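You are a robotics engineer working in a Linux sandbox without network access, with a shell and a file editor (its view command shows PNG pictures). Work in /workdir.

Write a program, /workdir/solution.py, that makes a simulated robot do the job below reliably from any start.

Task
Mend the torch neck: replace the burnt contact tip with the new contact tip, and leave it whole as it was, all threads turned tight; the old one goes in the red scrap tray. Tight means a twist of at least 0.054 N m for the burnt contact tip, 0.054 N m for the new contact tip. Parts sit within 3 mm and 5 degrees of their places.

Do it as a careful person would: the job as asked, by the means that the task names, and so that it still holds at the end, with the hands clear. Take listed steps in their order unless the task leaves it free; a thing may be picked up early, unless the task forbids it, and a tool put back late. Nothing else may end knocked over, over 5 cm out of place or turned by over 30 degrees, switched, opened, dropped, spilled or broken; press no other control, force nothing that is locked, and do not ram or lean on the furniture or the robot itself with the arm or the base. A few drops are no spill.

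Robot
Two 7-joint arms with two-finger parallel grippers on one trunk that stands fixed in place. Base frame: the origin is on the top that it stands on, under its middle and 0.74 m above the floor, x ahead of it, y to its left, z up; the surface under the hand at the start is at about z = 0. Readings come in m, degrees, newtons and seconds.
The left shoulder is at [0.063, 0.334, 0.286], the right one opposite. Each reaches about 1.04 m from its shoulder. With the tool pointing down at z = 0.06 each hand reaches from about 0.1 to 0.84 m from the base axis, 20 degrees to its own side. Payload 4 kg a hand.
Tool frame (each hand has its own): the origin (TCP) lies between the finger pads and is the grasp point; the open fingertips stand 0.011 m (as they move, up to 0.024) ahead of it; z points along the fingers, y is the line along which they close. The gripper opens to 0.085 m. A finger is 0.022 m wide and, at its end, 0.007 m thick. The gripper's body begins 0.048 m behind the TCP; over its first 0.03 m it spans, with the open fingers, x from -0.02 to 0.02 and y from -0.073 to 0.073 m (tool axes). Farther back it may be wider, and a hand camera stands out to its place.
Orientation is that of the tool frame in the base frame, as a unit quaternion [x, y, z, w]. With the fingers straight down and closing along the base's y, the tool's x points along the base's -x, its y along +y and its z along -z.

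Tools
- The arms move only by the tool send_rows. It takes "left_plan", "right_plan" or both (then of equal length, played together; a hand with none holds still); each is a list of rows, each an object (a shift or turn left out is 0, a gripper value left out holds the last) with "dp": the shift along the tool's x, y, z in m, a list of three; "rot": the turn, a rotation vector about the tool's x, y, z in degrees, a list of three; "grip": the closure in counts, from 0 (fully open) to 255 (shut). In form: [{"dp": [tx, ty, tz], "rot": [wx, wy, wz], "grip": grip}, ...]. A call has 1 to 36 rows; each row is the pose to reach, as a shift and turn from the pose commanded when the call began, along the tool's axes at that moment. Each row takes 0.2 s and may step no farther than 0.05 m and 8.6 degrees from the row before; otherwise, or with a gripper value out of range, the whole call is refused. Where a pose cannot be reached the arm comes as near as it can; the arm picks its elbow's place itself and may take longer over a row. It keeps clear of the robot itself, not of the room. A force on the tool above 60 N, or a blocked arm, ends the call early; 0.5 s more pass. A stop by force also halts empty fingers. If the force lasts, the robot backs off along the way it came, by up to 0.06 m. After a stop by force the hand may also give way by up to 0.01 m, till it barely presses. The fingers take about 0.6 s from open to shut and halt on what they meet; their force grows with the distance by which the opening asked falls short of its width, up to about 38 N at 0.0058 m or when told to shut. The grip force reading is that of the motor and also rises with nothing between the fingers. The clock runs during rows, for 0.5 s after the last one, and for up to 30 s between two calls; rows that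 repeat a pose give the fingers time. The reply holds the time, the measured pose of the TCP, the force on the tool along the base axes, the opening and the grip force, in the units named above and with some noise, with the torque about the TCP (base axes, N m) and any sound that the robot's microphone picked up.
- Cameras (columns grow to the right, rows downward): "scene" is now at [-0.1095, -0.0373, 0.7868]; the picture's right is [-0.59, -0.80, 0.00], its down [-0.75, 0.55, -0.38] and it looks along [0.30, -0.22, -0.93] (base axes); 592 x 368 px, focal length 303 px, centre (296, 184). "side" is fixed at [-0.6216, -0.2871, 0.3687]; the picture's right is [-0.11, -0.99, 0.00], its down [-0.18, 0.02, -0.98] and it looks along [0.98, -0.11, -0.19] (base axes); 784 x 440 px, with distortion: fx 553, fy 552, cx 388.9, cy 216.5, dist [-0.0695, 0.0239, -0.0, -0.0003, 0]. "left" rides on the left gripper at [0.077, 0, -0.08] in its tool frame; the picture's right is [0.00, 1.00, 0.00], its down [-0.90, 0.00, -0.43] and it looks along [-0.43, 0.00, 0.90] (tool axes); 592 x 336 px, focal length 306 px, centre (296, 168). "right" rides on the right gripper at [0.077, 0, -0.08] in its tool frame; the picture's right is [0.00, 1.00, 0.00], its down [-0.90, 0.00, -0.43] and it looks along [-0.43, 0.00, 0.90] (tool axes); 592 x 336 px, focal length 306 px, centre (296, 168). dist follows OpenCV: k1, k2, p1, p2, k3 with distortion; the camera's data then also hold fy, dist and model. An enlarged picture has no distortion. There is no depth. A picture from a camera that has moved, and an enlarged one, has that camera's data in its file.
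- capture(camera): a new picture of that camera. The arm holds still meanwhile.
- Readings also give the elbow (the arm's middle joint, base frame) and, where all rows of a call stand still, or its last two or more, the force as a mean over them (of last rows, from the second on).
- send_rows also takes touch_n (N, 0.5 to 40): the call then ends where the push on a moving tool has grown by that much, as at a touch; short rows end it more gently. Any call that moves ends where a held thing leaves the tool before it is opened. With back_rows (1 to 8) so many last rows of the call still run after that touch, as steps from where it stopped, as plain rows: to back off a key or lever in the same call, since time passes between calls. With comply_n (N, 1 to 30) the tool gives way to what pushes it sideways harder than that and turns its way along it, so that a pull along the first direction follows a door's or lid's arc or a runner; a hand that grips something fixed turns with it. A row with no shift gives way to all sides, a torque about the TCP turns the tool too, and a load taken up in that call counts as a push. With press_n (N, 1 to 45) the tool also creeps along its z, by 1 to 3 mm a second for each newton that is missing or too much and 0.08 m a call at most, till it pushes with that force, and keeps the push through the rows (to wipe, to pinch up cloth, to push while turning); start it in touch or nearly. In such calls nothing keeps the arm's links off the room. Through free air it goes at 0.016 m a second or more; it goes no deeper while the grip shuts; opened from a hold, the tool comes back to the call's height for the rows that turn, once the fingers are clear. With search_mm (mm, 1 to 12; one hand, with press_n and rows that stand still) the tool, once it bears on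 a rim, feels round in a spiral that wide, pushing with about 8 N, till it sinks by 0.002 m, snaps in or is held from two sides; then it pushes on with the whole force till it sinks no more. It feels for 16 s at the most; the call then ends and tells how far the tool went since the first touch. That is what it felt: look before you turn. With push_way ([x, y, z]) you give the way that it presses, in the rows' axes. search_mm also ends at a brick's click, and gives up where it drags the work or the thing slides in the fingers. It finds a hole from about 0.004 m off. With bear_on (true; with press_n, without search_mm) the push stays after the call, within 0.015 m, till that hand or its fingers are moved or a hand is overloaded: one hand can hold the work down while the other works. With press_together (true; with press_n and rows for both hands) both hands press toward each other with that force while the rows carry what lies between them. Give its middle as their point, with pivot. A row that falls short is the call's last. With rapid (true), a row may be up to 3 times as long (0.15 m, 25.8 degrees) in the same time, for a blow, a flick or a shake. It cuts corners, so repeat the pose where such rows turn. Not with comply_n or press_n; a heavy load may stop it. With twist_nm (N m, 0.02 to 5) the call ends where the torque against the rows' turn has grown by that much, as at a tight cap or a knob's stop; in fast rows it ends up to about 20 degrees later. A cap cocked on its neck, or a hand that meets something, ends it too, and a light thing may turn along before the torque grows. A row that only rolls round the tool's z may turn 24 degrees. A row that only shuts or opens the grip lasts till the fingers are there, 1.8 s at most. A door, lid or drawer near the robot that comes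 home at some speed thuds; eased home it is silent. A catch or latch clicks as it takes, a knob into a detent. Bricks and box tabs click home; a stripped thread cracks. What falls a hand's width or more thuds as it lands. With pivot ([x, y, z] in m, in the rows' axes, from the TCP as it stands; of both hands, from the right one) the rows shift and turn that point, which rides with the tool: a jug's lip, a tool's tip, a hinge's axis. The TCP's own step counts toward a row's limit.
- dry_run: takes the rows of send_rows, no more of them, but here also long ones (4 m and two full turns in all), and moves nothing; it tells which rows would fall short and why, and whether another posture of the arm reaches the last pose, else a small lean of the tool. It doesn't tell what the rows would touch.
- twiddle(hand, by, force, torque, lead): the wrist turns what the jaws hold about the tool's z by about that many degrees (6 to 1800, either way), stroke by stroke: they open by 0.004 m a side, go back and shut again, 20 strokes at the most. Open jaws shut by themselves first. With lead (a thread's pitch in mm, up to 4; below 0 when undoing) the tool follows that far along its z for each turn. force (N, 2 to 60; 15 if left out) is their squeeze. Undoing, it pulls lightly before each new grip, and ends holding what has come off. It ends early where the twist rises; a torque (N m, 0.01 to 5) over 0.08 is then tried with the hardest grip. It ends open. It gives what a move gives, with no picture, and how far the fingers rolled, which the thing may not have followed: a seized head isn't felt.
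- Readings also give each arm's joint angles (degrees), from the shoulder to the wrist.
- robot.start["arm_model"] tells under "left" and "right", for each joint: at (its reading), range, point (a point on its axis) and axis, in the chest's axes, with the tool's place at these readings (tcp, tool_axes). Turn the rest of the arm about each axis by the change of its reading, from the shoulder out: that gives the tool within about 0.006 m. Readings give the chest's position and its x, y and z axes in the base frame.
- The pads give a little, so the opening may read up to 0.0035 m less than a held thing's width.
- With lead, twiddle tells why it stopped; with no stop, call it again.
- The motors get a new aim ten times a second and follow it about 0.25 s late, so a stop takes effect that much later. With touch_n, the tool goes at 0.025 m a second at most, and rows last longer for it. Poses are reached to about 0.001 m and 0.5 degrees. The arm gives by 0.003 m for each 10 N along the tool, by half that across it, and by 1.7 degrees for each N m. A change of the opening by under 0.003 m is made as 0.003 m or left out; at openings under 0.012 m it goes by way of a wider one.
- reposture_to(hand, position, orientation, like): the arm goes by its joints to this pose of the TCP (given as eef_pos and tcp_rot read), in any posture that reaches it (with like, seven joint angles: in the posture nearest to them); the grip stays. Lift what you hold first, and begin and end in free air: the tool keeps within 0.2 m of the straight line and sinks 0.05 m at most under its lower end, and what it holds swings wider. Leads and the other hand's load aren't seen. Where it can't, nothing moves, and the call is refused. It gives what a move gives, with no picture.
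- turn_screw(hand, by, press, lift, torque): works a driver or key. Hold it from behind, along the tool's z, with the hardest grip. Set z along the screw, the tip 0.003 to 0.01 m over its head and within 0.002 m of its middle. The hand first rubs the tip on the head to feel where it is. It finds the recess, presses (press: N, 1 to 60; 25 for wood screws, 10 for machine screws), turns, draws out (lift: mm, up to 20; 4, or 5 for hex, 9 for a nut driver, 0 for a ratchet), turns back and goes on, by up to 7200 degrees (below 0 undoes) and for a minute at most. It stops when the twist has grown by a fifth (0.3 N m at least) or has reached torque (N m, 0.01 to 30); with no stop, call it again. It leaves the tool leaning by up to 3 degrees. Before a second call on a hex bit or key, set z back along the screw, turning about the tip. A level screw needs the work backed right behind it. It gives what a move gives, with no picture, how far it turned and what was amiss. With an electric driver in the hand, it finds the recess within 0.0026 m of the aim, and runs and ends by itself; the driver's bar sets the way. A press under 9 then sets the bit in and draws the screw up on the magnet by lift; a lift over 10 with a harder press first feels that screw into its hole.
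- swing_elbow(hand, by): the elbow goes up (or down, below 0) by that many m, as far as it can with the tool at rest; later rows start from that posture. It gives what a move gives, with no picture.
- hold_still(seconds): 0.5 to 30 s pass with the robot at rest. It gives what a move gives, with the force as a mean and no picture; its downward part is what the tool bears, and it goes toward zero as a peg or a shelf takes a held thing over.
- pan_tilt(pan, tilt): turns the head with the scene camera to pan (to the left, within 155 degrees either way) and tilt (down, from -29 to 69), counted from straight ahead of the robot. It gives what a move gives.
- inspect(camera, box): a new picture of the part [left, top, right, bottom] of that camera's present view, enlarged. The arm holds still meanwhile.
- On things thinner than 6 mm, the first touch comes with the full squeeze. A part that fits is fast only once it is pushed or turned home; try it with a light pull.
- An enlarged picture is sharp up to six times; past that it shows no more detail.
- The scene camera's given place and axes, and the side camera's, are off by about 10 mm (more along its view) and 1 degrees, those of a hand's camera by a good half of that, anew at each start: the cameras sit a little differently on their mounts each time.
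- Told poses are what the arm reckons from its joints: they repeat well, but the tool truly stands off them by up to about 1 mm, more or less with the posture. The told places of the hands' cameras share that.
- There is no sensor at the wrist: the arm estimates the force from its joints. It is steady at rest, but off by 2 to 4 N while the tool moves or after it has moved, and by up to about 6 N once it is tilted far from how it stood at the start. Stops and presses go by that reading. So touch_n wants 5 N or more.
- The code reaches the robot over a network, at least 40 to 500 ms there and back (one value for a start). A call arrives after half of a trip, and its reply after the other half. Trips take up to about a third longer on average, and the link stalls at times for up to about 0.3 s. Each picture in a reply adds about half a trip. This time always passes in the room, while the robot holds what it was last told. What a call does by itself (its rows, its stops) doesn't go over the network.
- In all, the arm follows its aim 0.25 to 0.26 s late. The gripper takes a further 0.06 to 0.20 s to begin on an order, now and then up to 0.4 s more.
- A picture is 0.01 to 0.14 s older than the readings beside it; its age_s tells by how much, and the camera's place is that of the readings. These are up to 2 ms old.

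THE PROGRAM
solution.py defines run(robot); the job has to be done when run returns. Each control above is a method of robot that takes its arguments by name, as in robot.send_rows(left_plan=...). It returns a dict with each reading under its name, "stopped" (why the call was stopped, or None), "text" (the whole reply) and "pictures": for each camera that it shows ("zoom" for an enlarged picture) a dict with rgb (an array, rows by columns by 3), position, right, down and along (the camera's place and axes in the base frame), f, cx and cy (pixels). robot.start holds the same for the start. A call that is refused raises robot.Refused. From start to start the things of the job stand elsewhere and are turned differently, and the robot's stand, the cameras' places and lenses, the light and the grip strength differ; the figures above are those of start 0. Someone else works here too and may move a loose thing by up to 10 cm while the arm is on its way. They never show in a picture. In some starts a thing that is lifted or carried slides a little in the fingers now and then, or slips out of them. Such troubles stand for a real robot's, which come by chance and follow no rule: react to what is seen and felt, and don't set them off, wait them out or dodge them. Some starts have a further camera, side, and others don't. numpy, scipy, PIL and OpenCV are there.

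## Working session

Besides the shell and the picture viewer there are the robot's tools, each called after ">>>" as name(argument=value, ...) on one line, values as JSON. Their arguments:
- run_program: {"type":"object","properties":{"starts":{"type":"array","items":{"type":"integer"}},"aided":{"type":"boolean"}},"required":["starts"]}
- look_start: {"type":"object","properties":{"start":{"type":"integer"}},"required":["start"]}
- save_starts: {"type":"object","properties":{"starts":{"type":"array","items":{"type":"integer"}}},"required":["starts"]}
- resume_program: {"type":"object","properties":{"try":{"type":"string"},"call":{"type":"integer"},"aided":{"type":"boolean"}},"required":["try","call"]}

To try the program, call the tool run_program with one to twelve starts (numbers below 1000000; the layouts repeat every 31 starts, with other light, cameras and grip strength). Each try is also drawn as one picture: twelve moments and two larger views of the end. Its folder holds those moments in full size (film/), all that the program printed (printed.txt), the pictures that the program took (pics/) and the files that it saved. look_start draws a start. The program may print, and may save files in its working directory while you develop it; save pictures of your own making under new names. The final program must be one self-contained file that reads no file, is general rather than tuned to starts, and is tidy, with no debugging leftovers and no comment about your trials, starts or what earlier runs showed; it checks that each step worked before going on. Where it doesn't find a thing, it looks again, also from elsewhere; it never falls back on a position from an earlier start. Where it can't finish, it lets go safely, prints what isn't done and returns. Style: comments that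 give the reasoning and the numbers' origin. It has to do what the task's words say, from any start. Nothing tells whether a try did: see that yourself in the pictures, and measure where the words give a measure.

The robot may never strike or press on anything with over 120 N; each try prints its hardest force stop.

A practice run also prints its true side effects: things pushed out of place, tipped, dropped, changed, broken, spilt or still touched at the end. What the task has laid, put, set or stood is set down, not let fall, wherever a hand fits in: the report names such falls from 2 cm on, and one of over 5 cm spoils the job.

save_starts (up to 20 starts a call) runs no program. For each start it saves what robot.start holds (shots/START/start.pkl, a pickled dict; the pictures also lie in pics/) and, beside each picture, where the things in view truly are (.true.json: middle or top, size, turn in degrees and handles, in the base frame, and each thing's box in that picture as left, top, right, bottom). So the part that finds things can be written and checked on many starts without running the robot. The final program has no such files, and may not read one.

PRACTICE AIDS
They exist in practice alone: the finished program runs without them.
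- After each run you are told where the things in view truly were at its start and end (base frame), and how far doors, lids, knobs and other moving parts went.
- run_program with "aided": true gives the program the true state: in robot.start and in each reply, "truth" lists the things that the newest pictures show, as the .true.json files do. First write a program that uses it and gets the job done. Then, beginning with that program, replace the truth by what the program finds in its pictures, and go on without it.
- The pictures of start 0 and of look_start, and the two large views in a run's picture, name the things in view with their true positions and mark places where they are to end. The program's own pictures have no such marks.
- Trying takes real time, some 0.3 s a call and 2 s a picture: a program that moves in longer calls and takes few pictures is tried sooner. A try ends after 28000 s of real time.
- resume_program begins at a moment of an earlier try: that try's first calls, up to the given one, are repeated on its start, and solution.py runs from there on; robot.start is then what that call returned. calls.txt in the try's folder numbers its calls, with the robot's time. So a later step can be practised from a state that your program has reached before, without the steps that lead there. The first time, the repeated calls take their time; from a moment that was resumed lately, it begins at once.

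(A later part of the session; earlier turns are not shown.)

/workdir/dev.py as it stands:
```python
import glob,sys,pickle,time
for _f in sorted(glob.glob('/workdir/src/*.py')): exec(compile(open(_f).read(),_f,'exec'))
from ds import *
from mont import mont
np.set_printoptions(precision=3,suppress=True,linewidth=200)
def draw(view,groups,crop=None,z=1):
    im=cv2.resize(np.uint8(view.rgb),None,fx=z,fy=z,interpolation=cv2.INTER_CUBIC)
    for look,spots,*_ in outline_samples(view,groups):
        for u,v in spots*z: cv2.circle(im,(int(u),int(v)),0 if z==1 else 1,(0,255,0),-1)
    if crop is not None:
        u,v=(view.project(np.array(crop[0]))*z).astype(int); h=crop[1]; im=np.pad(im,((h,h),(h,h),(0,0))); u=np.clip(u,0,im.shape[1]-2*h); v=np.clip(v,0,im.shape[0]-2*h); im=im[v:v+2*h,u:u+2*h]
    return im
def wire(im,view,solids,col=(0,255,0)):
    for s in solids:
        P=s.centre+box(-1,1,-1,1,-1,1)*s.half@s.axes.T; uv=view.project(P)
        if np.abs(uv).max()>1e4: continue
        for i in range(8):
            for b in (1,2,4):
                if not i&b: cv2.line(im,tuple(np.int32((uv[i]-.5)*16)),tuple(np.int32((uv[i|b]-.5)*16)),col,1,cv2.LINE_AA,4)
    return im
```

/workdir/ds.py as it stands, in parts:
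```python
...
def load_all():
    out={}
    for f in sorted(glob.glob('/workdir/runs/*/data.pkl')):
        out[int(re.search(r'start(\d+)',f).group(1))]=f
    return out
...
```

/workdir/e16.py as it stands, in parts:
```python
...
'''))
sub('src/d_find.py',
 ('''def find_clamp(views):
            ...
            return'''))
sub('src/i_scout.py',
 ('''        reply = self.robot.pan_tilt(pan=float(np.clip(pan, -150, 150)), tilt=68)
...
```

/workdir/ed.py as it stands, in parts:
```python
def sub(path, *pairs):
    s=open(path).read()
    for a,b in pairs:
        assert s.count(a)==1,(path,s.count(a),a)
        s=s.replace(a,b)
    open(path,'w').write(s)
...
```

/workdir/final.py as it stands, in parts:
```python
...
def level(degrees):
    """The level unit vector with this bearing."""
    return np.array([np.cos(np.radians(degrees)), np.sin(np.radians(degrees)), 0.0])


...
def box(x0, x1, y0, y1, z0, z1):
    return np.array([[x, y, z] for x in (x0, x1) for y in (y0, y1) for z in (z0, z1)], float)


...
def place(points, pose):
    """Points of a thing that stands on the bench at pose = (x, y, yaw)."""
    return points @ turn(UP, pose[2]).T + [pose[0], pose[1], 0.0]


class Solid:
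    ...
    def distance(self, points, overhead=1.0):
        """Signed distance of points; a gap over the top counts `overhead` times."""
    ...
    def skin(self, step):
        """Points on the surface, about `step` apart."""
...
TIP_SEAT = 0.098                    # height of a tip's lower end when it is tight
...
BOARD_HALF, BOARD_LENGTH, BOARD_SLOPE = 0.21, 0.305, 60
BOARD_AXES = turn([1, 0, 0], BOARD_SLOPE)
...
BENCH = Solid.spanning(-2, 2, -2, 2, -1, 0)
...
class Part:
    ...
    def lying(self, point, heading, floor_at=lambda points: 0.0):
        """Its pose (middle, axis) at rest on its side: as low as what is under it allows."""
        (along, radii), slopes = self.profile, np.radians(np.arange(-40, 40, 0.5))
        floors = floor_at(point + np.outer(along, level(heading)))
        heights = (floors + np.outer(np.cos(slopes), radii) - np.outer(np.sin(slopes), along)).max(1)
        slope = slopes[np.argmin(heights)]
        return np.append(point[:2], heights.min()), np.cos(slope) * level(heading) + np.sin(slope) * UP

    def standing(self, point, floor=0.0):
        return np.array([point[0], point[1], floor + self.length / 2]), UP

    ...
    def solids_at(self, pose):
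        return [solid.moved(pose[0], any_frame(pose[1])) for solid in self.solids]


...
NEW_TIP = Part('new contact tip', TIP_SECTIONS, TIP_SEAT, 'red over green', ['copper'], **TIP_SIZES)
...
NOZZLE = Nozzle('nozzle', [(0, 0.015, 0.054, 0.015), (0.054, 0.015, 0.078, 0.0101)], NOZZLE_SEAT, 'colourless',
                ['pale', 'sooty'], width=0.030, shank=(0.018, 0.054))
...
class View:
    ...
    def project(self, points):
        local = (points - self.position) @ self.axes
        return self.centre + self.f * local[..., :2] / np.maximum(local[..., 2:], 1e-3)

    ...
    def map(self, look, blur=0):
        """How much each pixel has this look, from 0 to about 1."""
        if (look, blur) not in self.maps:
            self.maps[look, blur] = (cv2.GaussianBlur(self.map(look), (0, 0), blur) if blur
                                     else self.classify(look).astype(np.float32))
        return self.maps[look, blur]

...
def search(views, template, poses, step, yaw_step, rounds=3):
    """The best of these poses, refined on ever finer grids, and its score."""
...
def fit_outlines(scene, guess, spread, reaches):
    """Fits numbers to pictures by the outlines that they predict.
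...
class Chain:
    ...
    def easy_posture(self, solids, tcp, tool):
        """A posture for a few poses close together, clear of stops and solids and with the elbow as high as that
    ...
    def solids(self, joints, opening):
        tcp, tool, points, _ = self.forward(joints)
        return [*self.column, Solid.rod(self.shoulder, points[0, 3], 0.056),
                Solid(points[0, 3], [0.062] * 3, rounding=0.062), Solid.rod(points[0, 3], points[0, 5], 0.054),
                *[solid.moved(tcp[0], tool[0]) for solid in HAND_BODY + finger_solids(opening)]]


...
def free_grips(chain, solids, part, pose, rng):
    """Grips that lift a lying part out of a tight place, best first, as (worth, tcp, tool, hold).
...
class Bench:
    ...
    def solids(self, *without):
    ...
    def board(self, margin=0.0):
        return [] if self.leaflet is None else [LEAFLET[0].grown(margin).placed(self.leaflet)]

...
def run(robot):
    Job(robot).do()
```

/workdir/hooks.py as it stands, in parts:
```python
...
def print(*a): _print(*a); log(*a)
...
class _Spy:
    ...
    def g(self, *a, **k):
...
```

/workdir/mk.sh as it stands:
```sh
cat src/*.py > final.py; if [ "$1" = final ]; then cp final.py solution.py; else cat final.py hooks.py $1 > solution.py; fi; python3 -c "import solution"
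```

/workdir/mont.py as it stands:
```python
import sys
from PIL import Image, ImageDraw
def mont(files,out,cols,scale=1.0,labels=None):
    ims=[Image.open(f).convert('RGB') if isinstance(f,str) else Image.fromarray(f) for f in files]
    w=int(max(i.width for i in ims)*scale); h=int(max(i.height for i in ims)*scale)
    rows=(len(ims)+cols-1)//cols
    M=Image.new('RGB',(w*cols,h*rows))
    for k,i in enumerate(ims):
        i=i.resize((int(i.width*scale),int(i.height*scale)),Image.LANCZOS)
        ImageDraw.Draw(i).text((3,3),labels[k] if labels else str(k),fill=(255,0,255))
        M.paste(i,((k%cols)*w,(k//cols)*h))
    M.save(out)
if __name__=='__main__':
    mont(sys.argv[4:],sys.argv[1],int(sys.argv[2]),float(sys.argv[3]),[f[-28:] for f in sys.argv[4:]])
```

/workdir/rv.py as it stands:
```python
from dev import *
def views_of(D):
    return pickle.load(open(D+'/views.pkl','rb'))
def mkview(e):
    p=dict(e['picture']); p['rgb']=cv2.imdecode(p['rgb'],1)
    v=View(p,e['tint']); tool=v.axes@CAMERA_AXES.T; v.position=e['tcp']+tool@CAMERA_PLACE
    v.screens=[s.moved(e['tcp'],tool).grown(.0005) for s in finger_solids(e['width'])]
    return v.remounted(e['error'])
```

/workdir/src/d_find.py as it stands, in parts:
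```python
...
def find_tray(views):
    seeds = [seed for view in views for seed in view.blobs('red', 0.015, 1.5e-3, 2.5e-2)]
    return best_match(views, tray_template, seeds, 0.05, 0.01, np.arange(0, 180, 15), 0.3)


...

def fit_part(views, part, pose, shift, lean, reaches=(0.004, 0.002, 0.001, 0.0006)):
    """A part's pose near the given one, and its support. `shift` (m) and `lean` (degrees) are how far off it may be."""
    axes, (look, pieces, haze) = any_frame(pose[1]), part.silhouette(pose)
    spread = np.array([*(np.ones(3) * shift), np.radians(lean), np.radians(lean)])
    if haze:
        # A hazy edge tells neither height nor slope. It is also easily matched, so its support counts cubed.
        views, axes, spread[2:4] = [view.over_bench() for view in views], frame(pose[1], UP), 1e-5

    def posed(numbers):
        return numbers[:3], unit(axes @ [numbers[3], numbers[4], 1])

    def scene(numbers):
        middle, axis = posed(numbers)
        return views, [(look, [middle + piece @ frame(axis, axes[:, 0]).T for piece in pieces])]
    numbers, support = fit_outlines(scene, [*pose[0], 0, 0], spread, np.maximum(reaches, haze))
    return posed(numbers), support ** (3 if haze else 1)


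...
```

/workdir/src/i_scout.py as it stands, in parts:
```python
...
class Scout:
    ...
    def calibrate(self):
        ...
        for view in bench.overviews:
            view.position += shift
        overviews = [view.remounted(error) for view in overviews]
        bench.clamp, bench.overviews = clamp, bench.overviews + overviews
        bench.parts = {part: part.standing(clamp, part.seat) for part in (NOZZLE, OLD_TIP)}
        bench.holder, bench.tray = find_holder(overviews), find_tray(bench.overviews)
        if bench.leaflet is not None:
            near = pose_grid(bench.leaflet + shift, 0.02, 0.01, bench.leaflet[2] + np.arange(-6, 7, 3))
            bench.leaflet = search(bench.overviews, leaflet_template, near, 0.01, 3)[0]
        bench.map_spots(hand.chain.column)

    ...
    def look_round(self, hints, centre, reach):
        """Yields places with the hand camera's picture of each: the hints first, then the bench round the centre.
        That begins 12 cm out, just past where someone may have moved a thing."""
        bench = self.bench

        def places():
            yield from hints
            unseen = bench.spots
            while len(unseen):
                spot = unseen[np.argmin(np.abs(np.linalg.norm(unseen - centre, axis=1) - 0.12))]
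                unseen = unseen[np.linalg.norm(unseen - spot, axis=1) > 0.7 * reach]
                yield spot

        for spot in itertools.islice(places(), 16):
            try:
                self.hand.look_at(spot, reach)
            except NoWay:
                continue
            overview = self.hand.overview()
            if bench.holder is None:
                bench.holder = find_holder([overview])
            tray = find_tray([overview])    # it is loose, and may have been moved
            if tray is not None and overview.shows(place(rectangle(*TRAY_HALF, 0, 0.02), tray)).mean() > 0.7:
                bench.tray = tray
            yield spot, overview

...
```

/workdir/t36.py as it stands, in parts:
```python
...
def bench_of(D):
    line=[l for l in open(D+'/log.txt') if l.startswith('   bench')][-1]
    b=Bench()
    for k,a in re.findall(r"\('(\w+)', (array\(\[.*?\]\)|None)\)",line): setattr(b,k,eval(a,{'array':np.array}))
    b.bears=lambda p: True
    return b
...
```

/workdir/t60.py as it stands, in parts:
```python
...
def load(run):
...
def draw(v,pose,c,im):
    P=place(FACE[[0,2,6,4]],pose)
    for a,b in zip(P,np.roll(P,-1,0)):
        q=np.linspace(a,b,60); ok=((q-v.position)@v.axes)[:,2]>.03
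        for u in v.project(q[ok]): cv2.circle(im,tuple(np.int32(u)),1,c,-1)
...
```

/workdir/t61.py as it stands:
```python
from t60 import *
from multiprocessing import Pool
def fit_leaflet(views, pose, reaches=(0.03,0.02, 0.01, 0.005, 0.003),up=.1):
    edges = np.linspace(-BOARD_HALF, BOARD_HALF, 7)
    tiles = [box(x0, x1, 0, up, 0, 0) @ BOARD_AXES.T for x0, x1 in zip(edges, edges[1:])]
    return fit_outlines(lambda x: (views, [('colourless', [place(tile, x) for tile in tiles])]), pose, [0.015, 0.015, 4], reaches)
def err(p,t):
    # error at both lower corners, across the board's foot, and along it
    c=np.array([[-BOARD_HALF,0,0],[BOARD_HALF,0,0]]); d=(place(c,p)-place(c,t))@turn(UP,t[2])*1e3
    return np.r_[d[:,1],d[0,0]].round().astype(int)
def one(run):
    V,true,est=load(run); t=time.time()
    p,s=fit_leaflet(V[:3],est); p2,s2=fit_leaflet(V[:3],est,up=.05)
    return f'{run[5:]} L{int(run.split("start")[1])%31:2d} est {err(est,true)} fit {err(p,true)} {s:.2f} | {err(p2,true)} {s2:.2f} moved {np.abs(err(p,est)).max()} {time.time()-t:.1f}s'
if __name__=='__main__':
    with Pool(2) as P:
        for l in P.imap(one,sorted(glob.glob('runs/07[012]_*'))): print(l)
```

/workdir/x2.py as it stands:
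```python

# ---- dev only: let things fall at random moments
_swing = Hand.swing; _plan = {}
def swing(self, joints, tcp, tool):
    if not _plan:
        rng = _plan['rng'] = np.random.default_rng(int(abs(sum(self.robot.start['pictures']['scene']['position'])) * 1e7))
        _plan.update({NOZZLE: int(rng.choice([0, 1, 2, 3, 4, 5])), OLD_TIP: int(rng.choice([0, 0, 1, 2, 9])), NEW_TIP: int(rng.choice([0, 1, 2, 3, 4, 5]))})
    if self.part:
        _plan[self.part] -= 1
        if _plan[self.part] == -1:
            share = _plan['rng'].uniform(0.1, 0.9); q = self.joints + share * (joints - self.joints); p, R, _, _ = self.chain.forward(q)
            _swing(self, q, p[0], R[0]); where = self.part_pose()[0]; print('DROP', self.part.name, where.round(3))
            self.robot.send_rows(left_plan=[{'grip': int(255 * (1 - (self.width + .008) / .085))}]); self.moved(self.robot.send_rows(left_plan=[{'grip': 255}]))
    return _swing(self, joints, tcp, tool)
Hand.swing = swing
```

```bash
cd /workdir && cp -r src src_bak72 && python3 - <<'EOF'
from ed import sub
sub('src/d_find.py',('''def fit_part(views, part, pose, shift''','''def fit_leaflet(views, pose):
    """The leaflet's pose from the outline of its lowest 5 cm, where parts come to rest against it. That strip is
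    cut into tiles, so that the stretch in sight gets its share of the outline's points."""
    edges = np.linspace(-BOARD_HALF, BOARD_HALF, 7)
    tiles = [box(x0, x1, 0, 0.05, 0, 0) @ BOARD_AXES.T for x0, x1 in zip(edges, edges[1:])]
    fitted, support = fit_outlines(lambda x: (views, [('colourless', [place(tile, x) for tile in tiles])]),
                                   pose, [0.015, 0.015, 4], (0.03, 0.02, 0.01, 0.005, 0.003))
    return fitted if support > 0.25 else pose   # the strip's upper side, half of its outline, has no edge


def fit_part(views, part, pose, shift'''))
sub('src/i_scout.py',('''            bench.leaflet = search(bench.overviews, leaflet_template, near, 0.01, 3)[0]''','''            bench.leaflet = fit_leaflet(overviews, search(bench.overviews, leaflet_template, near, 0.01, 3)[0])'''))
EOF
cat > t62.py <<'EOF'
from t60 import *
from fake import *
V,true,est=load('runs/072_start232'); fit=fit_leaflet(V[:3],est)
s=[s for s in load_all() if s%31==15][0]; K,b=bench_of(s); rng=np.random.default_rng(0)
b.parts[NEW_TIP]=NEW_TIP.standing(b.clamp,TIP_SEAT)
for name,L in (('true',true),('est',est),('fit',fit)):
    b.leaflet=L; pose=NOZZLE.lying(np.array([.1303,-.1522,0]),120,b.floor_at)
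    P=np.vstack([q.skin(.002) for q in NOZZLE.solids_at(pose)])
    print(name,L,pose,'gap',b.board()[0].distance(P).min().round(4),[round(g[0]*1e3,1) for g in free_grips(K,[BENCH]+b.solids(),NOZZLE,pose,rng)])
EOF
export OMP_NUM_THREADS=1 OPENBLAS_NUM_THREADS=1; python3 t62.py
```

```text
true [  0.218  -0.246 -46.   ] (array([ 0.13 , -0.152,  0.023]), array([-0.49 ,  0.849,  0.199])) gap -0.0098 [np.float64(3.3), np.float64(3.1)]
est [  0.212  -0.248 311.5  ] (array([ 0.13 , -0.152,  0.022]), array([-0.492,  0.853,  0.174])) gap -0.0095 [np.float64(3.5), np.float64(3.5)]
fit [  0.219  -0.243 314.01 ] (array([ 0.13 , -0.152,  0.02 ]), array([-0.496,  0.859,  0.131])) gap -0.0098 [np.float64(3.1), np.float64(3.1), np.float64(1.2)]
```

```bash
cd /workdir && cat > t63.py <<'EOF'
from t60 import *
import rv,dev
V,true,est=load('runs/072_start232'); fit=fit_leaflet(V[:3],est)
E=rv.views_of('runs/072_start232'); ims=[]
for e in E[-8:-2]:
    v=rv.mkview(e); im=np.uint8(v.rgb).copy(); draw(v,true,(0,255,0),im); draw(v,fit,(255,0,255),im)
    for h in np.linspace(-.039,.039,9): cv2.circle(im,tuple(np.int32(v.project(np.array([.1303,-.1522,.015])+h*level(120)))),2,(0,0,255),-1)
    ims.append(im)
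print(E[-1]['truth']['torch nozzle'],E[-1]['truth']['leaflet'],E[0]['truth']['leaflet'])
mont(ims,'o.png',3,1.0)
EOF
export OMP_NUM_THREADS=1 OPENBLAS_NUM_THREADS=1; python3 t63.py
```

```text
{'name': 'torch nozzle', 'centre': [0.13, -0.152, 0.015], 'size': [0.03, 0.03, 0.078], 'yaw': -149.0, 'tilt': 90, 'foot_top_z': [-0.005, 0.035]} {'name': 'leaflet', 'centre': [0.295, -0.173, 0.133], 'size': [0.42, 0.193, 0.265], 'yaw': -49.0, 'tilt': 0, 'foot_top_z': [0.0, 0.265]} {'name': 'leaflet', 'centre': [0.287, -0.179, 0.133], 'size': [0.42, 0.193, 0.265], 'yaw': -46.0, 'tilt': 0, 'foot_top_z': [0.0, 0.265]}
```

View /workdir/o.png

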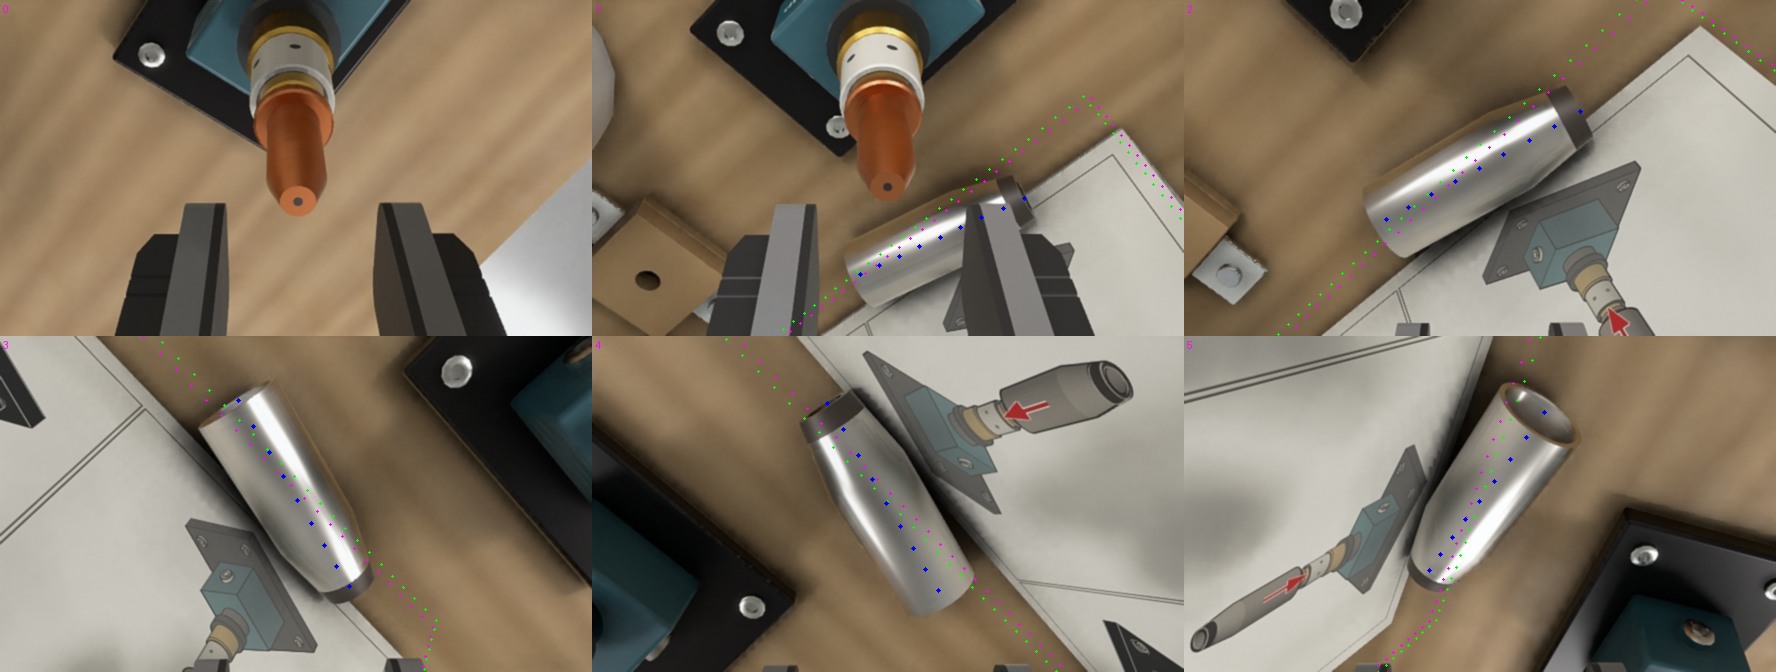

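```bash
cd /workdir && cat > t64.py <<'EOF'
from t60 import *
from t61 import err
from multiprocessing import Pool
def one(run):
    V,true,est=load(run); E={e['n']:e for e in pickle.load(open(run+'/views.pkl','rb'))}
    p=fit_leaflet(V[:3],est); out=[]; last=None
    for v in V[3:]:
        L=E[v.n]['truth']['leaflet']; t=np.array([*(np.array(L['centre'])-.0965*level(L['yaw']+90))[:2],L['yaw']])
        q=fit_leaflet([v],p)
        mv='' if np.abs(err(t,true)).max()<2 else 'M'
        out.append(f"{v.n}{mv}:"+('-' if q is p else ','.join(map(str,err(q,t))))); p=q
    return run[5:]+' '+' '.join(out)[:330]
if __name__=='__main__':
    with Pool(2) as P:
        for l in P.imap(one,[r for r in sorted(glob.glob('runs/07[012]_*')) if int(r.split('start')[1])%31 not in (24,27)]): print(l)
EOF
export OMP_NUM_THREADS=1 OPENBLAS_NUM_THREADS=1; python3 t64.py; python3 - <<'EOF'
import pickle
last=None
for e in pickle.load(open('/workdir/runs/072_start232/views.pkl','rb')):
    L=e['truth'].get('leaflet')
    if L and (L['centre'],L['yaw'])!=last: last=(L['centre'],L['yaw']); print(e['n'],last)
EOF
```

```text
070_start231 31:-2,7,-1 38:-1,12,-7 43:-3,4,-3 46:-2,5,-1 51:- 58:-7,1,2 74:- 113:- 120:-3,4,2 127:-3,7,-1 151:- 159:-
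070_start232 27:2,3,0 45:1,2,0 84:3,2,0 94:2,2,1 99:2,3,0 121:- 131:-
070_start233 29:- 36:- 41:0,4,-2 57:0,5,-2 98:- 107:- 112:- 131:0,6,0 139:0,5,0
070_start234 29:2,2,0 47:3,2,0 88:- 96:1,3,2 101:1,4,-1 123:2,2,-1 131:1,2,-3
070_start235 27:- 45:- 82:5,5,2 90:4,4,3 93:1,5,3 114:- 122:-
070_start236 31:2,3,4 49:0,1,-1 88:- 96:0,3,2 99:3,3,3 117:1,2,3 125:1,1,3
070_start237 31:- 49:3,7,-4 88:- 98:- 103:- 124:2,5,-1 132:2,5,-1
070_start238 31:- 36:3,3,2 54:1,0,1 95:4,5,4 103:5,5,4 106:- 109:- 131:4,1,5 141:3,2,0
070_start239 31:1,3,0 49:- 92:3,5,0 102:- 107:- 127:- 135:-
070_start240 29:2,4,2 36:- 39:-1,2,2 42:- 47:-3,0,1 63:-3,0,1 102:- 110:- 115:4,-6,1 134:0,3,-11 142:0,3,-8
070_start242 27:- 30:- 48:- 85:-1,-2,-4 95:-5,1,-4 100:4,10,-5 122:- 130:-
071_start243 29:- 47:- 84:-1,6,-1 94:0,6,-2 99:- 113:- 121:-
071_start245 31:4,3,0 49:-1,4,0 90:- 98:- 103:-
071_start246 31:0,3,3 49:2,5,3 90:- 98:-1,2,2 101:1,3,2 125:3,2,2 135:1,3,2
071_start247 31:2,2,-3 49:- 86:-5,0,-1 96:-1,0,0 101:2,4,-4 117:- 125:-
071_start248 29:4,6,-4 36:- 41:3,5,-6 44:3,5,-4 47:-1,2,5 61:5,7,-3 102:- 110:- 115:4,6,-4 134:3,5,-4 142:2,4,-5
071_start249 29:3,1,-3 47:- 84:- 96:6,3,-3 101:4,2,-3 119:- 126:-
071_start250 29:0,2,0 32:- 50:3,5,0 89:- 96:-1,1,-1 99:- 123:3,4,-1 130:2,4,-1
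071_start251 29:2,0,0 34:1,-1,-2 52:- 91:3,2,5 99:2,1,4 104:2,0,0 126:-1,-3,0 136:0,-3,-2
071_start252 29:- 47:- 84:-5,-1,-1 94:-1,0,-1 99:3,0,-1 118:- 126:-
071_start253 27:4,-1,-14 45:- 84:- 92:- 97:- 119:- 126:4,0,-9 211:- 214:1,-2,-12 222:4,1,-1 229:- 234:- 239:4,1,-1 246:4,2,-3 251:0,-3,-8 256:- 263:3,0,-1 266:4,1,-1 271:3,-1,-11 278:- 283:- 288:- 295:- 300:- 307:6,1,-11 312:- 319:- 328:- 335:3,1,-11 340:- 345:- 350:2,-1,-2 357:5,2,1 360:- 367:4,0,1 374:- 381:- 386:- 394:4,0,-1 401:- 406:- 4
071_start254 29:- 47:- 84:3,3,-7 94:4,3,-7 99:- 115:- 123:-
072_start214 31:3,0,-2 49:2,0,-2 90:- 100:- 105:- 132:- 138:- 227M:4,-2,-4 237M:5,0,-4 242M:6,0,-4 247M:5,-1,-4 252M:-28,-20,-4 257M:- 262M:- 265M:- 272M:4,-4,-4 279M:- 292M:2,-4,-3 295M:1,-4,-5 302M:3,-3,-5 307M:3,-3,-5 312M:- 317M:- 322M:4,1,-5 327M:4,-2,5 332M:3,-3,0 339M:- 342M:- 349M:4,-1,0 352M:- 357M:- 365M:3,-2,0 368M:4,-3,0 373M:- 3
072_start231 31:-2,7,-1 38:0,10,-7 43:-4,4,-3 46:-2,5,-1 51:- 58:- 63:-6,1,3 85:- 92:-6,2,-1 102:- 109:-2,6,-2 114:-4,4,-2 119:-7,1,4 126:-7,1,-4 131:-3,4,-4 138:-4,4,6 145:- 152:-6,1,0 159:- 162:- 169:-5,4,-7 176:-3,10,-2 183:- 188:- 228:-5,4,-7 236:-3,5,-2 241:-3,3,-2 280:-4,6,-2 308:-2,7,-1 316:- 321:- 326:-4,4,-2 333:- 338:- 343:- 346:- 
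072_start232 27:2,2,0 50M:- 55M:0,4,4 62M:- 72M:-1,9,-3 77M:-3,1,-2 117M:-2,3,-2 122M:- 143M:0,4,8 152M:1,5,8 157M:0,4,1 183M:- 188M:- 212M:- 220M:-
072_start233 29:- 36:- 41:0,4,-2 62:0,4,-2 65:0,4,-6 102:0,4,-6 110:0,4,3 129:- 137:- 142:- 161:1,7,0 169:0,4,-1 194:- 197:-1,4,0 218:- 225:0,6,0
072_start237 31:- 54:3,7,-4 93:1,5,-4 109:- 116:- 121:- 144:2,6,-4 152:2,7,-1
072_start238 31:- 36:3,3,3 54:1,1,1 95:5,6,4 104:5,5,4 107:- 112:- 136:6,1,6 146:3,2,-2 173:- 254:1,1,1 257:2,0,0 279:- 287:3,3,0
072_start249 29:3,0,-3 64:- 104:4,0,0 107:6,-6,0 124:- 146:- 165:20,5,2 175:5,4,2 180:3,1,2 198:- 206:- 230:- 306:- 309:-
12 ([0.287, -0.179, 0.133], -46.0)
50 ([0.295, -0.173, 0.133], -49.0)
```

```bash
cd /workdir && cat > t65.py <<'EOF'
from t60 import *
from t61 import err
from multiprocessing import Pool
def fitl(views,pose,spread,reaches,least):
    edges = np.linspace(-BOARD_HALF, BOARD_HALF, 7)
    tiles = [box(x0, x1, 0, 0.05, 0, 0) @ BOARD_AXES.T for x0, x1 in zip(edges, edges[1:])]
    f,s=fit_outlines(lambda x: (views, [('colourless', [place(tile, x) for tile in tiles])]),pose,spread,reaches)
    return f if s>least else pose
OPT=[([.015,.015,4],(.03,.02,.01,.005,.003),.25),([.015,.015,4],(.03,.02,.01,.005,.003),.33),([.005,.005,1.5],(.03,.02,.01,.005,.003),.25),([.005,.005,1.5],(.03,.02,.01,.005,.003),.33),([.003,.003,1],(.03,.02,.01,.005,.003),.3),([.005,.005,1.5],(.02,.01,.005,.003),.3)]
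def one(run):
    V,true,est=load(run); E={e['n']:e for e in pickle.load(open(run+'/views.pkl','rb'))}; R=[]
    for o in OPT:
        p=fitl(V[:3],est,*o); first=np.abs(err(p,true)[:2]-2.5).max(); out=[]
        for v in V[3:40]:
            L=E[v.n]['truth']['leaflet']; t=np.array([*(np.array(L['centre'])-.0965*level(L['yaw']+90))[:2],L['yaw']])
            p=fitl([v],p,*o); out.append(np.abs(err(p,t)[:2]-2.5).max())
        R.append((first,out))
    return R
if __name__=='__main__':
    with Pool(2) as P: R=P.map(one,[r for r in sorted(glob.glob('runs/07[012]_*')) if int(r.split('start')[1])%31 not in (24,27)])
    for k,o in enumerate(OPT):
        f=np.array([r[k][0] for r in R]); a=np.concatenate([r[k][1] for r in R]); print(o,'first',f.mean().round(1),f.max(),'later',len(a),a.mean().round(1),(a>7).sum(),(a>10).sum(),a.max())
EOF
export OMP_NUM_THREADS=1 OPENBLAS_NUM_THREADS=1; time python3 t65.py
```

```text
([0.015, 0.015, 4], (0.03, 0.02, 0.01, 0.005, 0.003), 0.25) first 2.5 5.5 later 343 3.9 36 6 30.5
([0.015, 0.015, 4], (0.03, 0.02, 0.01, 0.005, 0.003), 0.33) first 2.7 13.5 later 343 3.7 34 4 21.5
([0.005, 0.005, 1.5], (0.03, 0.02, 0.01, 0.005, 0.003), 0.25) first 2.3 4.5 later 343 3.3 17 1 21.5
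([0.005, 0.005, 1.5], (0.03, 0.02, 0.01, 0.005, 0.003), 0.33) first 2.3 4.5 later 343 3.3 17 1 21.5
([0.003, 0.003, 1], (0.03, 0.02, 0.01, 0.005, 0.003), 0.3) first 4.3 51.5 later 343 8.7 55 40 55.5
([0.005, 0.005, 1.5], (0.02, 0.01, 0.005, 0.003), 0.3) first 4.8 51.5 later 343 9.2 61 45 55.5
real	1m9.137s
user	2m5.601s
sys	0m0.929s
```

```bash
cd /workdir && python3 - <<'EOF'
from ed import sub
sub('src/d_find.py',('pose, [0.015, 0.015, 4], (0.03, 0.02, 0.01, 0.005, 0.003))','pose, [0.007, 0.007, 2], (0.03, 0.02, 0.01, 0.005, 0.003))'))
sub('src/i_scout.py',('''            tray = find_tray([overview])    # it is loose, and may have been moved
''','''            if bench.leaflet is not None:   # it is so light that a part that falls against it shifts it
                bench.leaflet = fit_leaflet([overview], bench.leaflet)
            tray = find_tray([overview])    # it is loose, and may have been moved
'''))
EOF
sed -i 's/^OPT=.*/OPT=[([.007,.007,2],(.03,.02,.01,.005,.003),.25)]/' t65.py; export OMP_NUM_THREADS=1 OPENBLAS_NUM_THREADS=1; python3 t65.py
cat > t62.py <<'EOF'
from t60 import *
from fake import *
s=[s for s in load_all() if s%31==15][0]; K,b=bench_of(s); rng=np.random.default_rng(0)
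b.parts[NEW_TIP]=NEW_TIP.standing(b.clamp,TIP_SEAT)
t=np.array([*(np.array([.295,-.173,0])-.0965*level(-49+90))[:2],-49])
for back in (-3,0,2,4,6):
    b.leaflet=t+back*1e-3*level(41); pose=NOZZLE.lying(np.array([.1303,-.1522,0]),120,b.floor_at)
    P=np.vstack([q.skin(.002) for q in NOZZLE.solids_at(pose)])
    G=free_grips(K,[BENCH]+b.solids(NOZZLE),NOZZLE,pose,rng)
    print(back,pose,'gap',b.board()[0].distance(P).min().round(4),[(round(float(g[0])*1e3,1),g[3].width,K.easy_posture([BENCH]+b.solids(),g[1][None],g[2][None]) is not None) for g in G])
EOF
python3 t62.py
```

```text
([0.007, 0.007, 2], (0.03, 0.02, 0.01, 0.005, 0.003), 0.25) first 2.3 4.5 later 343 3.4 19 1 21.5
-3 (array([ 0.13 , -0.152,  0.015]), array([-0.5  ,  0.866,  0.   ])) gap -0.0041 [(4.9, np.float64(0.03), True), (4.4, np.float64(0.03), True), (4.3, 0.078, True), (4.3, np.float64(0.03), True), (4.1, 0.078, True), (4.1, 0.078, True), (4.1, 0.078, True), (3.5, np.float64(0.03), True)]
0 (array([ 0.13 , -0.152,  0.015]), array([-0.5  ,  0.866,  0.   ])) gap -0.0015 [(7.2, np.float64(0.03), True), (6.8, np.float64(0.03), True), (5.5, np.float64(0.03), True), (5.5, np.float64(0.03), True), (4.3, 0.078, True), (4.2, 0.078, True), (4.1, 0.078, True), (4.1, 0.078, True)]
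2 (array([ 0.13 , -0.152,  0.015]), array([-0.5  ,  0.866,  0.   ])) gap 0.0003 [(7.4, np.float64(0.03), True), (7.0, np.float64(0.03), True), (5.7, np.float64(0.03), True), (5.5, np.float64(0.03), True), (4.2, 0.078, True), (4.2, 0.078, True), (4.2, 0.078, True), (4.2, 0.078, True)]
4 (array([ 0.13 , -0.152,  0.015]), array([-0.5  ,  0.866,  0.   ])) gap 0.002 [(8.4, np.float64(0.03), True), (8.3, np.float64(0.03), True), (5.8, np.float64(0.03), True), (5.8, np.float64(0.03), True), (4.3, 0.078, True), (4.2, 0.078, True), (4.2, 0.078, True), (4.1, 0.078, True)]
6 (array([ 0.13 , -0.152,  0.015]), array([-0.5  ,  0.866,  0.   ])) gap 0.0037 [(8.5, np.float64(0.03), True), (8.5, np.float64(0.03), True), (5.8, np.float64(0.03), True), (5.7, np.float64(0.03), True), (4.3, 0.078, True), (4.3, 0.078, True), (4.2, 0.078, True), (4.1, 0.078, True)]
```

```bash
cd /workdir && sh mk.sh x2.py && export OMP_NUM_THREADS=1 OPENBLAS_NUM_THREADS=1 && (python3 fake.py 0 15 14 2>&1 | cut -c1-200)
```

```text
0 OK  21s gofail 0 legs 42 75s [-120, 120] 130 noz0 @0.23,-0.28 bur0 new90 @0.22,-0.20,h120,t-0 new54 noz0 
14 OK  72s gofail 5 legs 57 112s [-120, 120] 130 noz0 @0.23,-0.31 bur0 new90 @0.28,0.09,h-165,t-0 new90 @-0.15,-0.13,h0,t30 new50 noz0 
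15 OK  31s gofail 0 legs 46 77s [-120, 120] 130 noz0 @0.29,0.09 bur0 new90 @0.11,0.16,h-15,t-0 new50 noz0 
```

>>> run_program(starts=[232,234,236,240,246,245,250,251], aided=true)

```text
start 232: the program ran to its end; ended at 967 s after 458 calls; force stops 0; side effects: none; picture: runs/073_start232/film.png
truly, at the start (base frame, m): new contact tip middle [0.063, -0.107, 0.008], turned -127.0 degrees; torch nozzle middle [0.025, -0.18, 0.103], turned -45.0 degrees; scrap top [0.241, -0.402, 0.004], turned -67.0 degrees; red scrap tray middle [0.241, -0.402, 0.013], turned -67.0 degrees; leaflet middle [0.287, -0.179, 0.133], turned -46.0 degrees
truly, at the end (base frame, m): new contact tip middle [0.025, -0.18, 0.119], turned 3.0 degrees; torch nozzle middle [0.025, -0.18, 0.103], turned 125.0 degrees; leaflet middle [0.289, -0.177, 0.133], turned -47.0 degrees; red scrap tray middle [0.241, -0.402, 0.013], turned -67.0 degrees
DROP nozzle [ 0.047 -0.169  0.214]
![41] heard: thud
Setback: the nozzle slipped out of the fingers
DROP burnt contact tip [ 0.065 -0.158  0.217]
![84] heard: thud
Setback: the burnt contact tip slipped out of the fingers
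DROP new contact tip [-0.031 -0.119  0.085]
Setback: the new contact tip slipped out of the fingers
![207] the left tool went since the first touch: [-0.001, -0.0001, 0.0001] stopped in row 2 (left hand): it sank and bears again, or is held from two sides; the commanded pose is now the measured one
Setback: the nozzle slipped out of the fingers
![344] heard: thud, thud stopped (left hand): the held thing left the tool; the commanded pose is now the measured one
Setback: the nozzle slipped out of the fingers
![403] heard: thud stopped (left hand): the held thing left the tool; the commanded pose is now the measured one
Setback: the nozzle slipped out of the fingers
![435] the left tool went since the first touch: [-0.0021, 0.0008, -0.0241] stopped in row 2 (left hand): it sank and bears again, or is held from two sides; the commanded pose is now the measured one
The torch neck is mended.
END 966.7 s 457 calls 1 refused; cpu 80 | wall 0.408 spots 2028 leaf [1. 4.] 0.0 tray [-3.  6.] holder [-0.  1.] turn it has come off its th laid neck [-0.   0.3 -0. ] rise new 5.9 turn the twist at the wrist rise new 0.3 laid laid rise noz 0.5

start 234: the program ran to its end; ended at 810 s after 362 calls; force stops 0; side effects: none; picture: runs/073_start234/film.png
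truly, at the start (base frame, m): new contact tip middle [0.022, -0.088, 0.008], turned -34.0 degrees; torch nozzle middle [0.025, -0.18, 0.103], turned -45.0 degrees; scrap top [0.267, -0.413, 0.004], turned -35.0 degrees; red scrap tray middle [0.267, -0.413, 0.013], turned -35.0 degrees; leaflet middle [0.298, -0.111, 0.133], turned -42.0 degrees
truly, at the end (base frame, m): new contact tip middle [0.025, -0.18, 0.119], turned -84.0 degrees; torch nozzle middle [0.025, -0.18, 0.104], turned 155.0 degrees; leaflet middle [0.302, -0.109, 0.133], turned -43.0 degrees; red scrap tray middle [0.268, -0.415, 0.013], turned -35.0 degrees
DROP nozzle [ 0.039 -0.168  0.243]
![43] heard: thud
Setback: the nozzle slipped out of the fingers
DROP burnt contact tip [ 0.198 -0.206  0.179]
![100] heard: thud
Setback: the burnt contact tip slipped out of the fingers
DROP new contact tip [ 0.183 -0.22   0.088]
Setback: the new contact tip slipped out of the fingers
Setback: the nozzle is no longer where it was
The torch neck is mended.
END 809.8 s 362 calls 0 refused; cpu 56 | wall 0.415 spots 1935 leaf [-0.  1.] -0.0 tray [ 5. -3.] holder [-1. -1.] rise noz None turn it has come off its th laid neck [ 0.   0.2 -0. ] rise new 4.0 turn the twist at the wrist rise new 0.7 laid rise noz 0.1

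start 236: the program ran to its end; ended at 920 s after 401 calls; force stops 0; side effects: none; picture: runs/073_start236/film.png
truly, at the start (base frame, m): new contact tip middle [0.179, -0.357, 0.008], turned -125.0 degrees; torch nozzle middle [0.025, -0.18, 0.103], turned -45.0 degrees; scrap top [0.291, -0.457, 0.004], turned -19.0 degrees; leaflet middle [0.361, -0.147, 0.133], turned -61.0 degrees; red scrap tray middle [0.291, -0.457, 0.013], turned -19.0 degrees
truly, at the end (base frame, m): new contact tip middle [0.025, -0.18, 0.119], turned -64.0 degrees; torch nozzle middle [0.025, -0.18, 0.103], turned -139.0 degrees; burnt contact tip middle [0.294, -0.458, 0.012], turned 124.0 degrees; scrap top [0.292, -0.457, 0.004], turned -19.0 degrees; leaflet middle [0.361, -0.147, 0.133], turned -61.0 degrees; red scrap tray middle [0.292, -0.457, 0.013], turned -19.0 degrees
DROP burnt contact tip [ 0.167 -0.242  0.277]
![87] heard: thud
Setback: the burnt contact tip slipped out of the fingers
![112] stopped in row 2 (left hand): the held thing left the tool; the commanded pose is now the measured one
Setback: the burnt contact tip slipped out of the fingers
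DROP new contact tip [ 0.225 -0.168  0.106]
![192] heard: thud
Setback: the new contact tip slipped out of the fingers
![241] stopped (left hand): the held thing left the tool; the commanded pose is now the measured one
Setback: the new contact tip slipped out of the fingers
DROP nozzle [ 0.032 -0.141  0.213]
Setback: the nozzle slipped out of the fingers
The torch neck is mended.
END 919.9 s 401 calls 0 refused; cpu 61 | wall 0.410 spots 2136 leaf [ 0. -1.] -0.3 tray None holder [-2. -1.] turn it has come off its th laid laid neck [-0.  -0.1  0. ] rise new 4.4 turn the twist at the wrist rise new 0.8 laid rise noz -0.6

start 240: the program ran to its end; ended at 732 s after 323 calls; force stops 0; side effects: none; picture: runs/073_start240/film.png
truly, at the start (base frame, m): new contact tip middle [0.031, -0.105, 0.011], turned 3.0 degrees; torch nozzle middle [0.025, -0.18, 0.103], turned -45.0 degrees; scrap top [0.28, -0.445, 0.004], turned -24.0 degrees; leaflet middle [0.275, -0.028, 0.133], turned -48.0 degrees; red scrap tray middle [0.28, -0.445, 0.013], turned -24.0 degrees
truly, at the end (base frame, m): new contact tip middle [0.025, -0.18, 0.119], turned 5.0 degrees; torch nozzle middle [0.025, -0.18, 0.103], turned -153.0 degrees; burnt contact tip middle [0.273, -0.453, 0.012], turned -37.0 degrees; scrap top [0.28, -0.446, 0.004], turned -24.0 degrees; leaflet middle [0.275, -0.028, 0.133], turned -48.0 degrees; red scrap tray middle [0.28, -0.446, 0.013], turned -24.0 degrees
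DROP burnt contact tip [ 0.101 -0.185  0.312]
![102] heard: thud
Setback: the burnt contact tip slipped out of the fingers
DROP new contact tip [ 0.091 -0.113  0.055]
Setback: the new contact tip slipped out of the fingers
DROP nozzle [ 0.223 -0.214  0.143]
![247] heard: thud
Setback: the nozzle slipped out of the fingers
The torch neck is mended.
END 732.0 s 323 calls 0 refused; cpu 46 | wall 0.394 spots 1774 leaf [1. 1.] 0.5 tray None holder [-1.  2.] turn it has come off its th neck [-0.   0.2 -0. ] rise new 4.2 turn the twist at the wrist rise new -0.1 laid rise noz -0.4

start 246: the program ran to its end; ended at 724 s after 334 calls; force stops 0; side effects: none; picture: runs/073_start246/film.png
truly, at the start (base frame, m): new contact tip middle [0.176, -0.364, 0.008], turned 50.0 degrees; torch nozzle middle [0.025, -0.18, 0.103], turned -45.0 degrees; scrap top [0.277, -0.398, 0.004], turned -58.0 degrees; leaflet middle [0.307, -0.148, 0.133], turned -47.0 degrees; red scrap tray middle [0.277, -0.398, 0.013], turned -58.0 degrees
truly, at the end (base frame, m): new contact tip middle [0.025, -0.18, 0.119], turned -156.0 degrees; torch nozzle middle [0.025, -0.18, 0.103], turned -46.0 degrees; leaflet middle [0.307, -0.148, 0.133], turned -47.0 degrees; red scrap tray middle [0.277, -0.398, 0.013], turned -58.0 degrees
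DROP nozzle [ 0.026 -0.175  0.206]
Setback: the nozzle slipped out of the fingers
DROP burnt contact tip [ 0.073 -0.155  0.199]
![104] heard: thud
Setback: the burnt contact tip slipped out of the fingers
DROP new contact tip [ 0.143 -0.2    0.04 ]
Setback: the new contact tip slipped out of the fingers
The torch neck is mended.
END 723.5 s 333 calls 1 refused; cpu 45 | wall 0.415 spots 2085 leaf [1. 3.] 0.3 tray [ 6. -2.] holder [-0.  2.] rise noz 12.0 turn it has come off its th laid laid neck [ 0.1 -0.3  0. ] rise new 5.0 turn the twist at the wrist rise new 0.8 rise noz -0.1

start 245: the program ran to its end; ended at 809 s after 287 calls; force stops 0; side effects: none; picture: runs/073_start245/film.png
truly, at the start (base frame, m): new contact tip middle [0.135, -0.036, 0.011], turned 17.0 degrees; torch nozzle middle [0.11, -0.205, 0.103], turned 90.0 degrees; scrap top [0.129, 0.169, 0.004], turned 95.0 degrees
truly, at the end (base frame, m): gas diffuser middle [0.11, -0.205, 0.091], turned 90.0 degrees; new contact tip middle [0.11, -0.205, 0.119], turned 38.0 degrees; torch nozzle middle [0.11, -0.205, 0.103], turned -145.0 degrees; burnt contact tip middle [0.134, 0.181, 0.012], turned 32.0 degrees; scrap top [0.129, 0.169, 0.004], turned 95.0 degrees; clamp bar middle [0.04, -0.66, 0.007], turned 88.0 degrees; star knob middle [0.04, -0.585, 0.016], turned 90.0 degrees; leaflet middle [-0.185, -0.111, 0.133], turned 87.0 degrees
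DROP nozzle [ 0.098 -0.197  0.207]
![45] heard: thud
Setback: the nozzle slipped out of the fingers
DROP burnt contact tip [ 0.117 -0.201  0.157]
![95] heard: thud
Setback: the burnt contact tip slipped out of the fingers
Setback: the scrap tray isn't where it was
DROP new contact tip [ 0.154 -0.066  0.049]
Setback: the new contact tip slipped out of the fingers
The torch neck is mended.
END 809.1 s 287 calls 0 refused; cpu 36 | wall 0.362 spots 2399 leaf [-2.  0.] -0.2 tray [ 0. 10.] holder [1. 0.] rise noz None turn it has come off its th rise bur None neck [ 0.2 -0.6  0. ] rise new 4.8 turn the twist at the wrist rise new 0.8 rise noz -0.1

start 250: the program ran to its end; ended at 781 s after 348 calls; force stops 0; side effects: none; picture: runs/073_start250/film.png
truly, at the start (base frame, m): new contact tip middle [0.075, -0.241, 0.008], turned -145.0 degrees; torch nozzle middle [0.025, -0.18, 0.103], turned -45.0 degrees; scrap top [0.311, -0.32, 0.004], turned -45.0 degrees; leaflet middle [0.32, 0.0, 0.133], turned -29.0 degrees; red scrap tray middle [0.311, -0.32, 0.013], turned -45.0 degrees
truly, at the end (base frame, m): new contact tip middle [0.025, -0.18, 0.119], turned 60.0 degrees; torch nozzle middle [0.025, -0.18, 0.103], turned 179.0 degrees; burnt contact tip middle [0.312, -0.322, 0.012], turned 53.0 degrees; scrap top [0.309, -0.32, 0.004], turned -44.0 degrees; leaflet middle [0.32, 0.0, 0.133], turned -29.0 degrees; red scrap tray middle [0.309, -0.32, 0.013], turned -44.0 degrees
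DROP burnt contact tip [ 0.336 -0.275  0.133]
Setback: the burnt contact tip slipped out of the fingers
DROP new contact tip [ 0.048 -0.174  0.16 ]
![181] heard: thud
Setback: the new contact tip slipped out of the fingers
DROP nozzle [ 0.162 -0.169  0.239]
![298] heard: thud
Setback: the nozzle slipped out of the fingers
The torch neck is mended.
END 780.9 s 348 calls 0 refused; cpu 44 | wall 0.394 spots 2428 leaf [-1.  5.] 0.3 tray [ 8. -4.] holder [-0.  1.] turn it has come off its th laid laid neck [-0.   0.1 -0. ] rise new 5.5 turn the twist at the wrist rise new -0.0 rise noz 0.0

start 251: the program ran to its end; ended at 875 s after 418 calls; force stops 0; side effects: none; picture: runs/073_start251/film.png
truly, at the start (base frame, m): new contact tip middle [0.049, -0.158, 0.018], turned 143.0 degrees; torch nozzle middle [0.025, -0.18, 0.103], turned -45.0 degrees; scrap top [0.264, -0.339, 0.004], turned -43.0 degrees; leaflet middle [0.351, -0.175, 0.133], turned -42.0 degrees; red scrap tray middle [0.264, -0.339, 0.013], turned -43.0 degrees
truly, at the end (base frame, m): new contact tip middle [0.025, -0.18, 0.119], turned -167.0 degrees; torch nozzle middle [0.025, -0.18, 0.103], turned 81.0 degrees; scrap top [0.264, -0.34, 0.004], turned -43.0 degrees; leaflet middle [0.351, -0.175, 0.133], turned -42.0 degrees; red scrap tray middle [0.264, -0.34, 0.013], turned -43.0 degrees
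DROP burnt contact tip [ 0.261 -0.295  0.174]
![89] heard: thud
Setback: the burnt contact tip slipped out of the fingers
Setback: missed the burnt contact tip
DROP new contact tip [ 0.099 -0.164  0.189]
![208] heard: thud
Setback: the new contact tip slipped out of the fingers
DROP nozzle [ 0.106 -0.067  0.149]
![323] heard: thud
Setback: the nozzle slipped out of the fingers
The torch neck is mended.
END 874.9 s 417 calls 1 refused; cpu 58 | wall 0.409 spots 2377 leaf [0. 1.] -0.3 tray [ 3. -2.] holder [-1. -0.] turn it has come off its th laid laid neck [-0.   0.7 -0. ] rise new 5.7 turn the twist at the wrist rise new 0.6 rise noz 0.5
```

```bash
cd /workdir && cat ver.py && python3 ver.py 073
```

```text
import sys,glob,numpy as np,cv2
from mont import mont
ims,labels=[],[]
for D in sorted(glob.glob(f'runs/{sys.argv[1]}_start*')):
    fs=sorted(glob.glob(D+'/pics/*_left.png')); best=None; cands=[]
    for f in fs:
        a=cv2.imread(f)[...,::-1].astype(float)+8
        m=(a[...,0]/a[...,1]>2.1)&(a[...,1]/a[...,2]<1.35)
        n,lab,st,c=cv2.connectedComponentsWithStats(np.uint8(m))
        if n>1:
            i=1+np.argmax(st[1:,4])
            if st[i,4]>7000 and abs(c[i][0]-296)<45 and 60<c[i][1]<200: cands.append((f,c[i]))
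    f,c=cands[-1]; a=cv2.imread(f)[...,::-1]
    ims.append(cv2.getRectSubPix(np.ascontiguousarray(a),(240,240),tuple(map(float,c)))); labels.append(D[-3:]+' '+f[-12:-9])
    for f in sorted(glob.glob(D+'/pics/*_zoom.png'))[-1:]:
        a=cv2.imread(f)[...,::-1]; h,w=a.shape[:2]; ims.append(cv2.resize(np.ascontiguousarray(a[:,(w-h)//2:(w+h)//2]),(240,240))); labels.append(f[-12:-9])
mont(ims,'o.png',6,0.85,labels)
```

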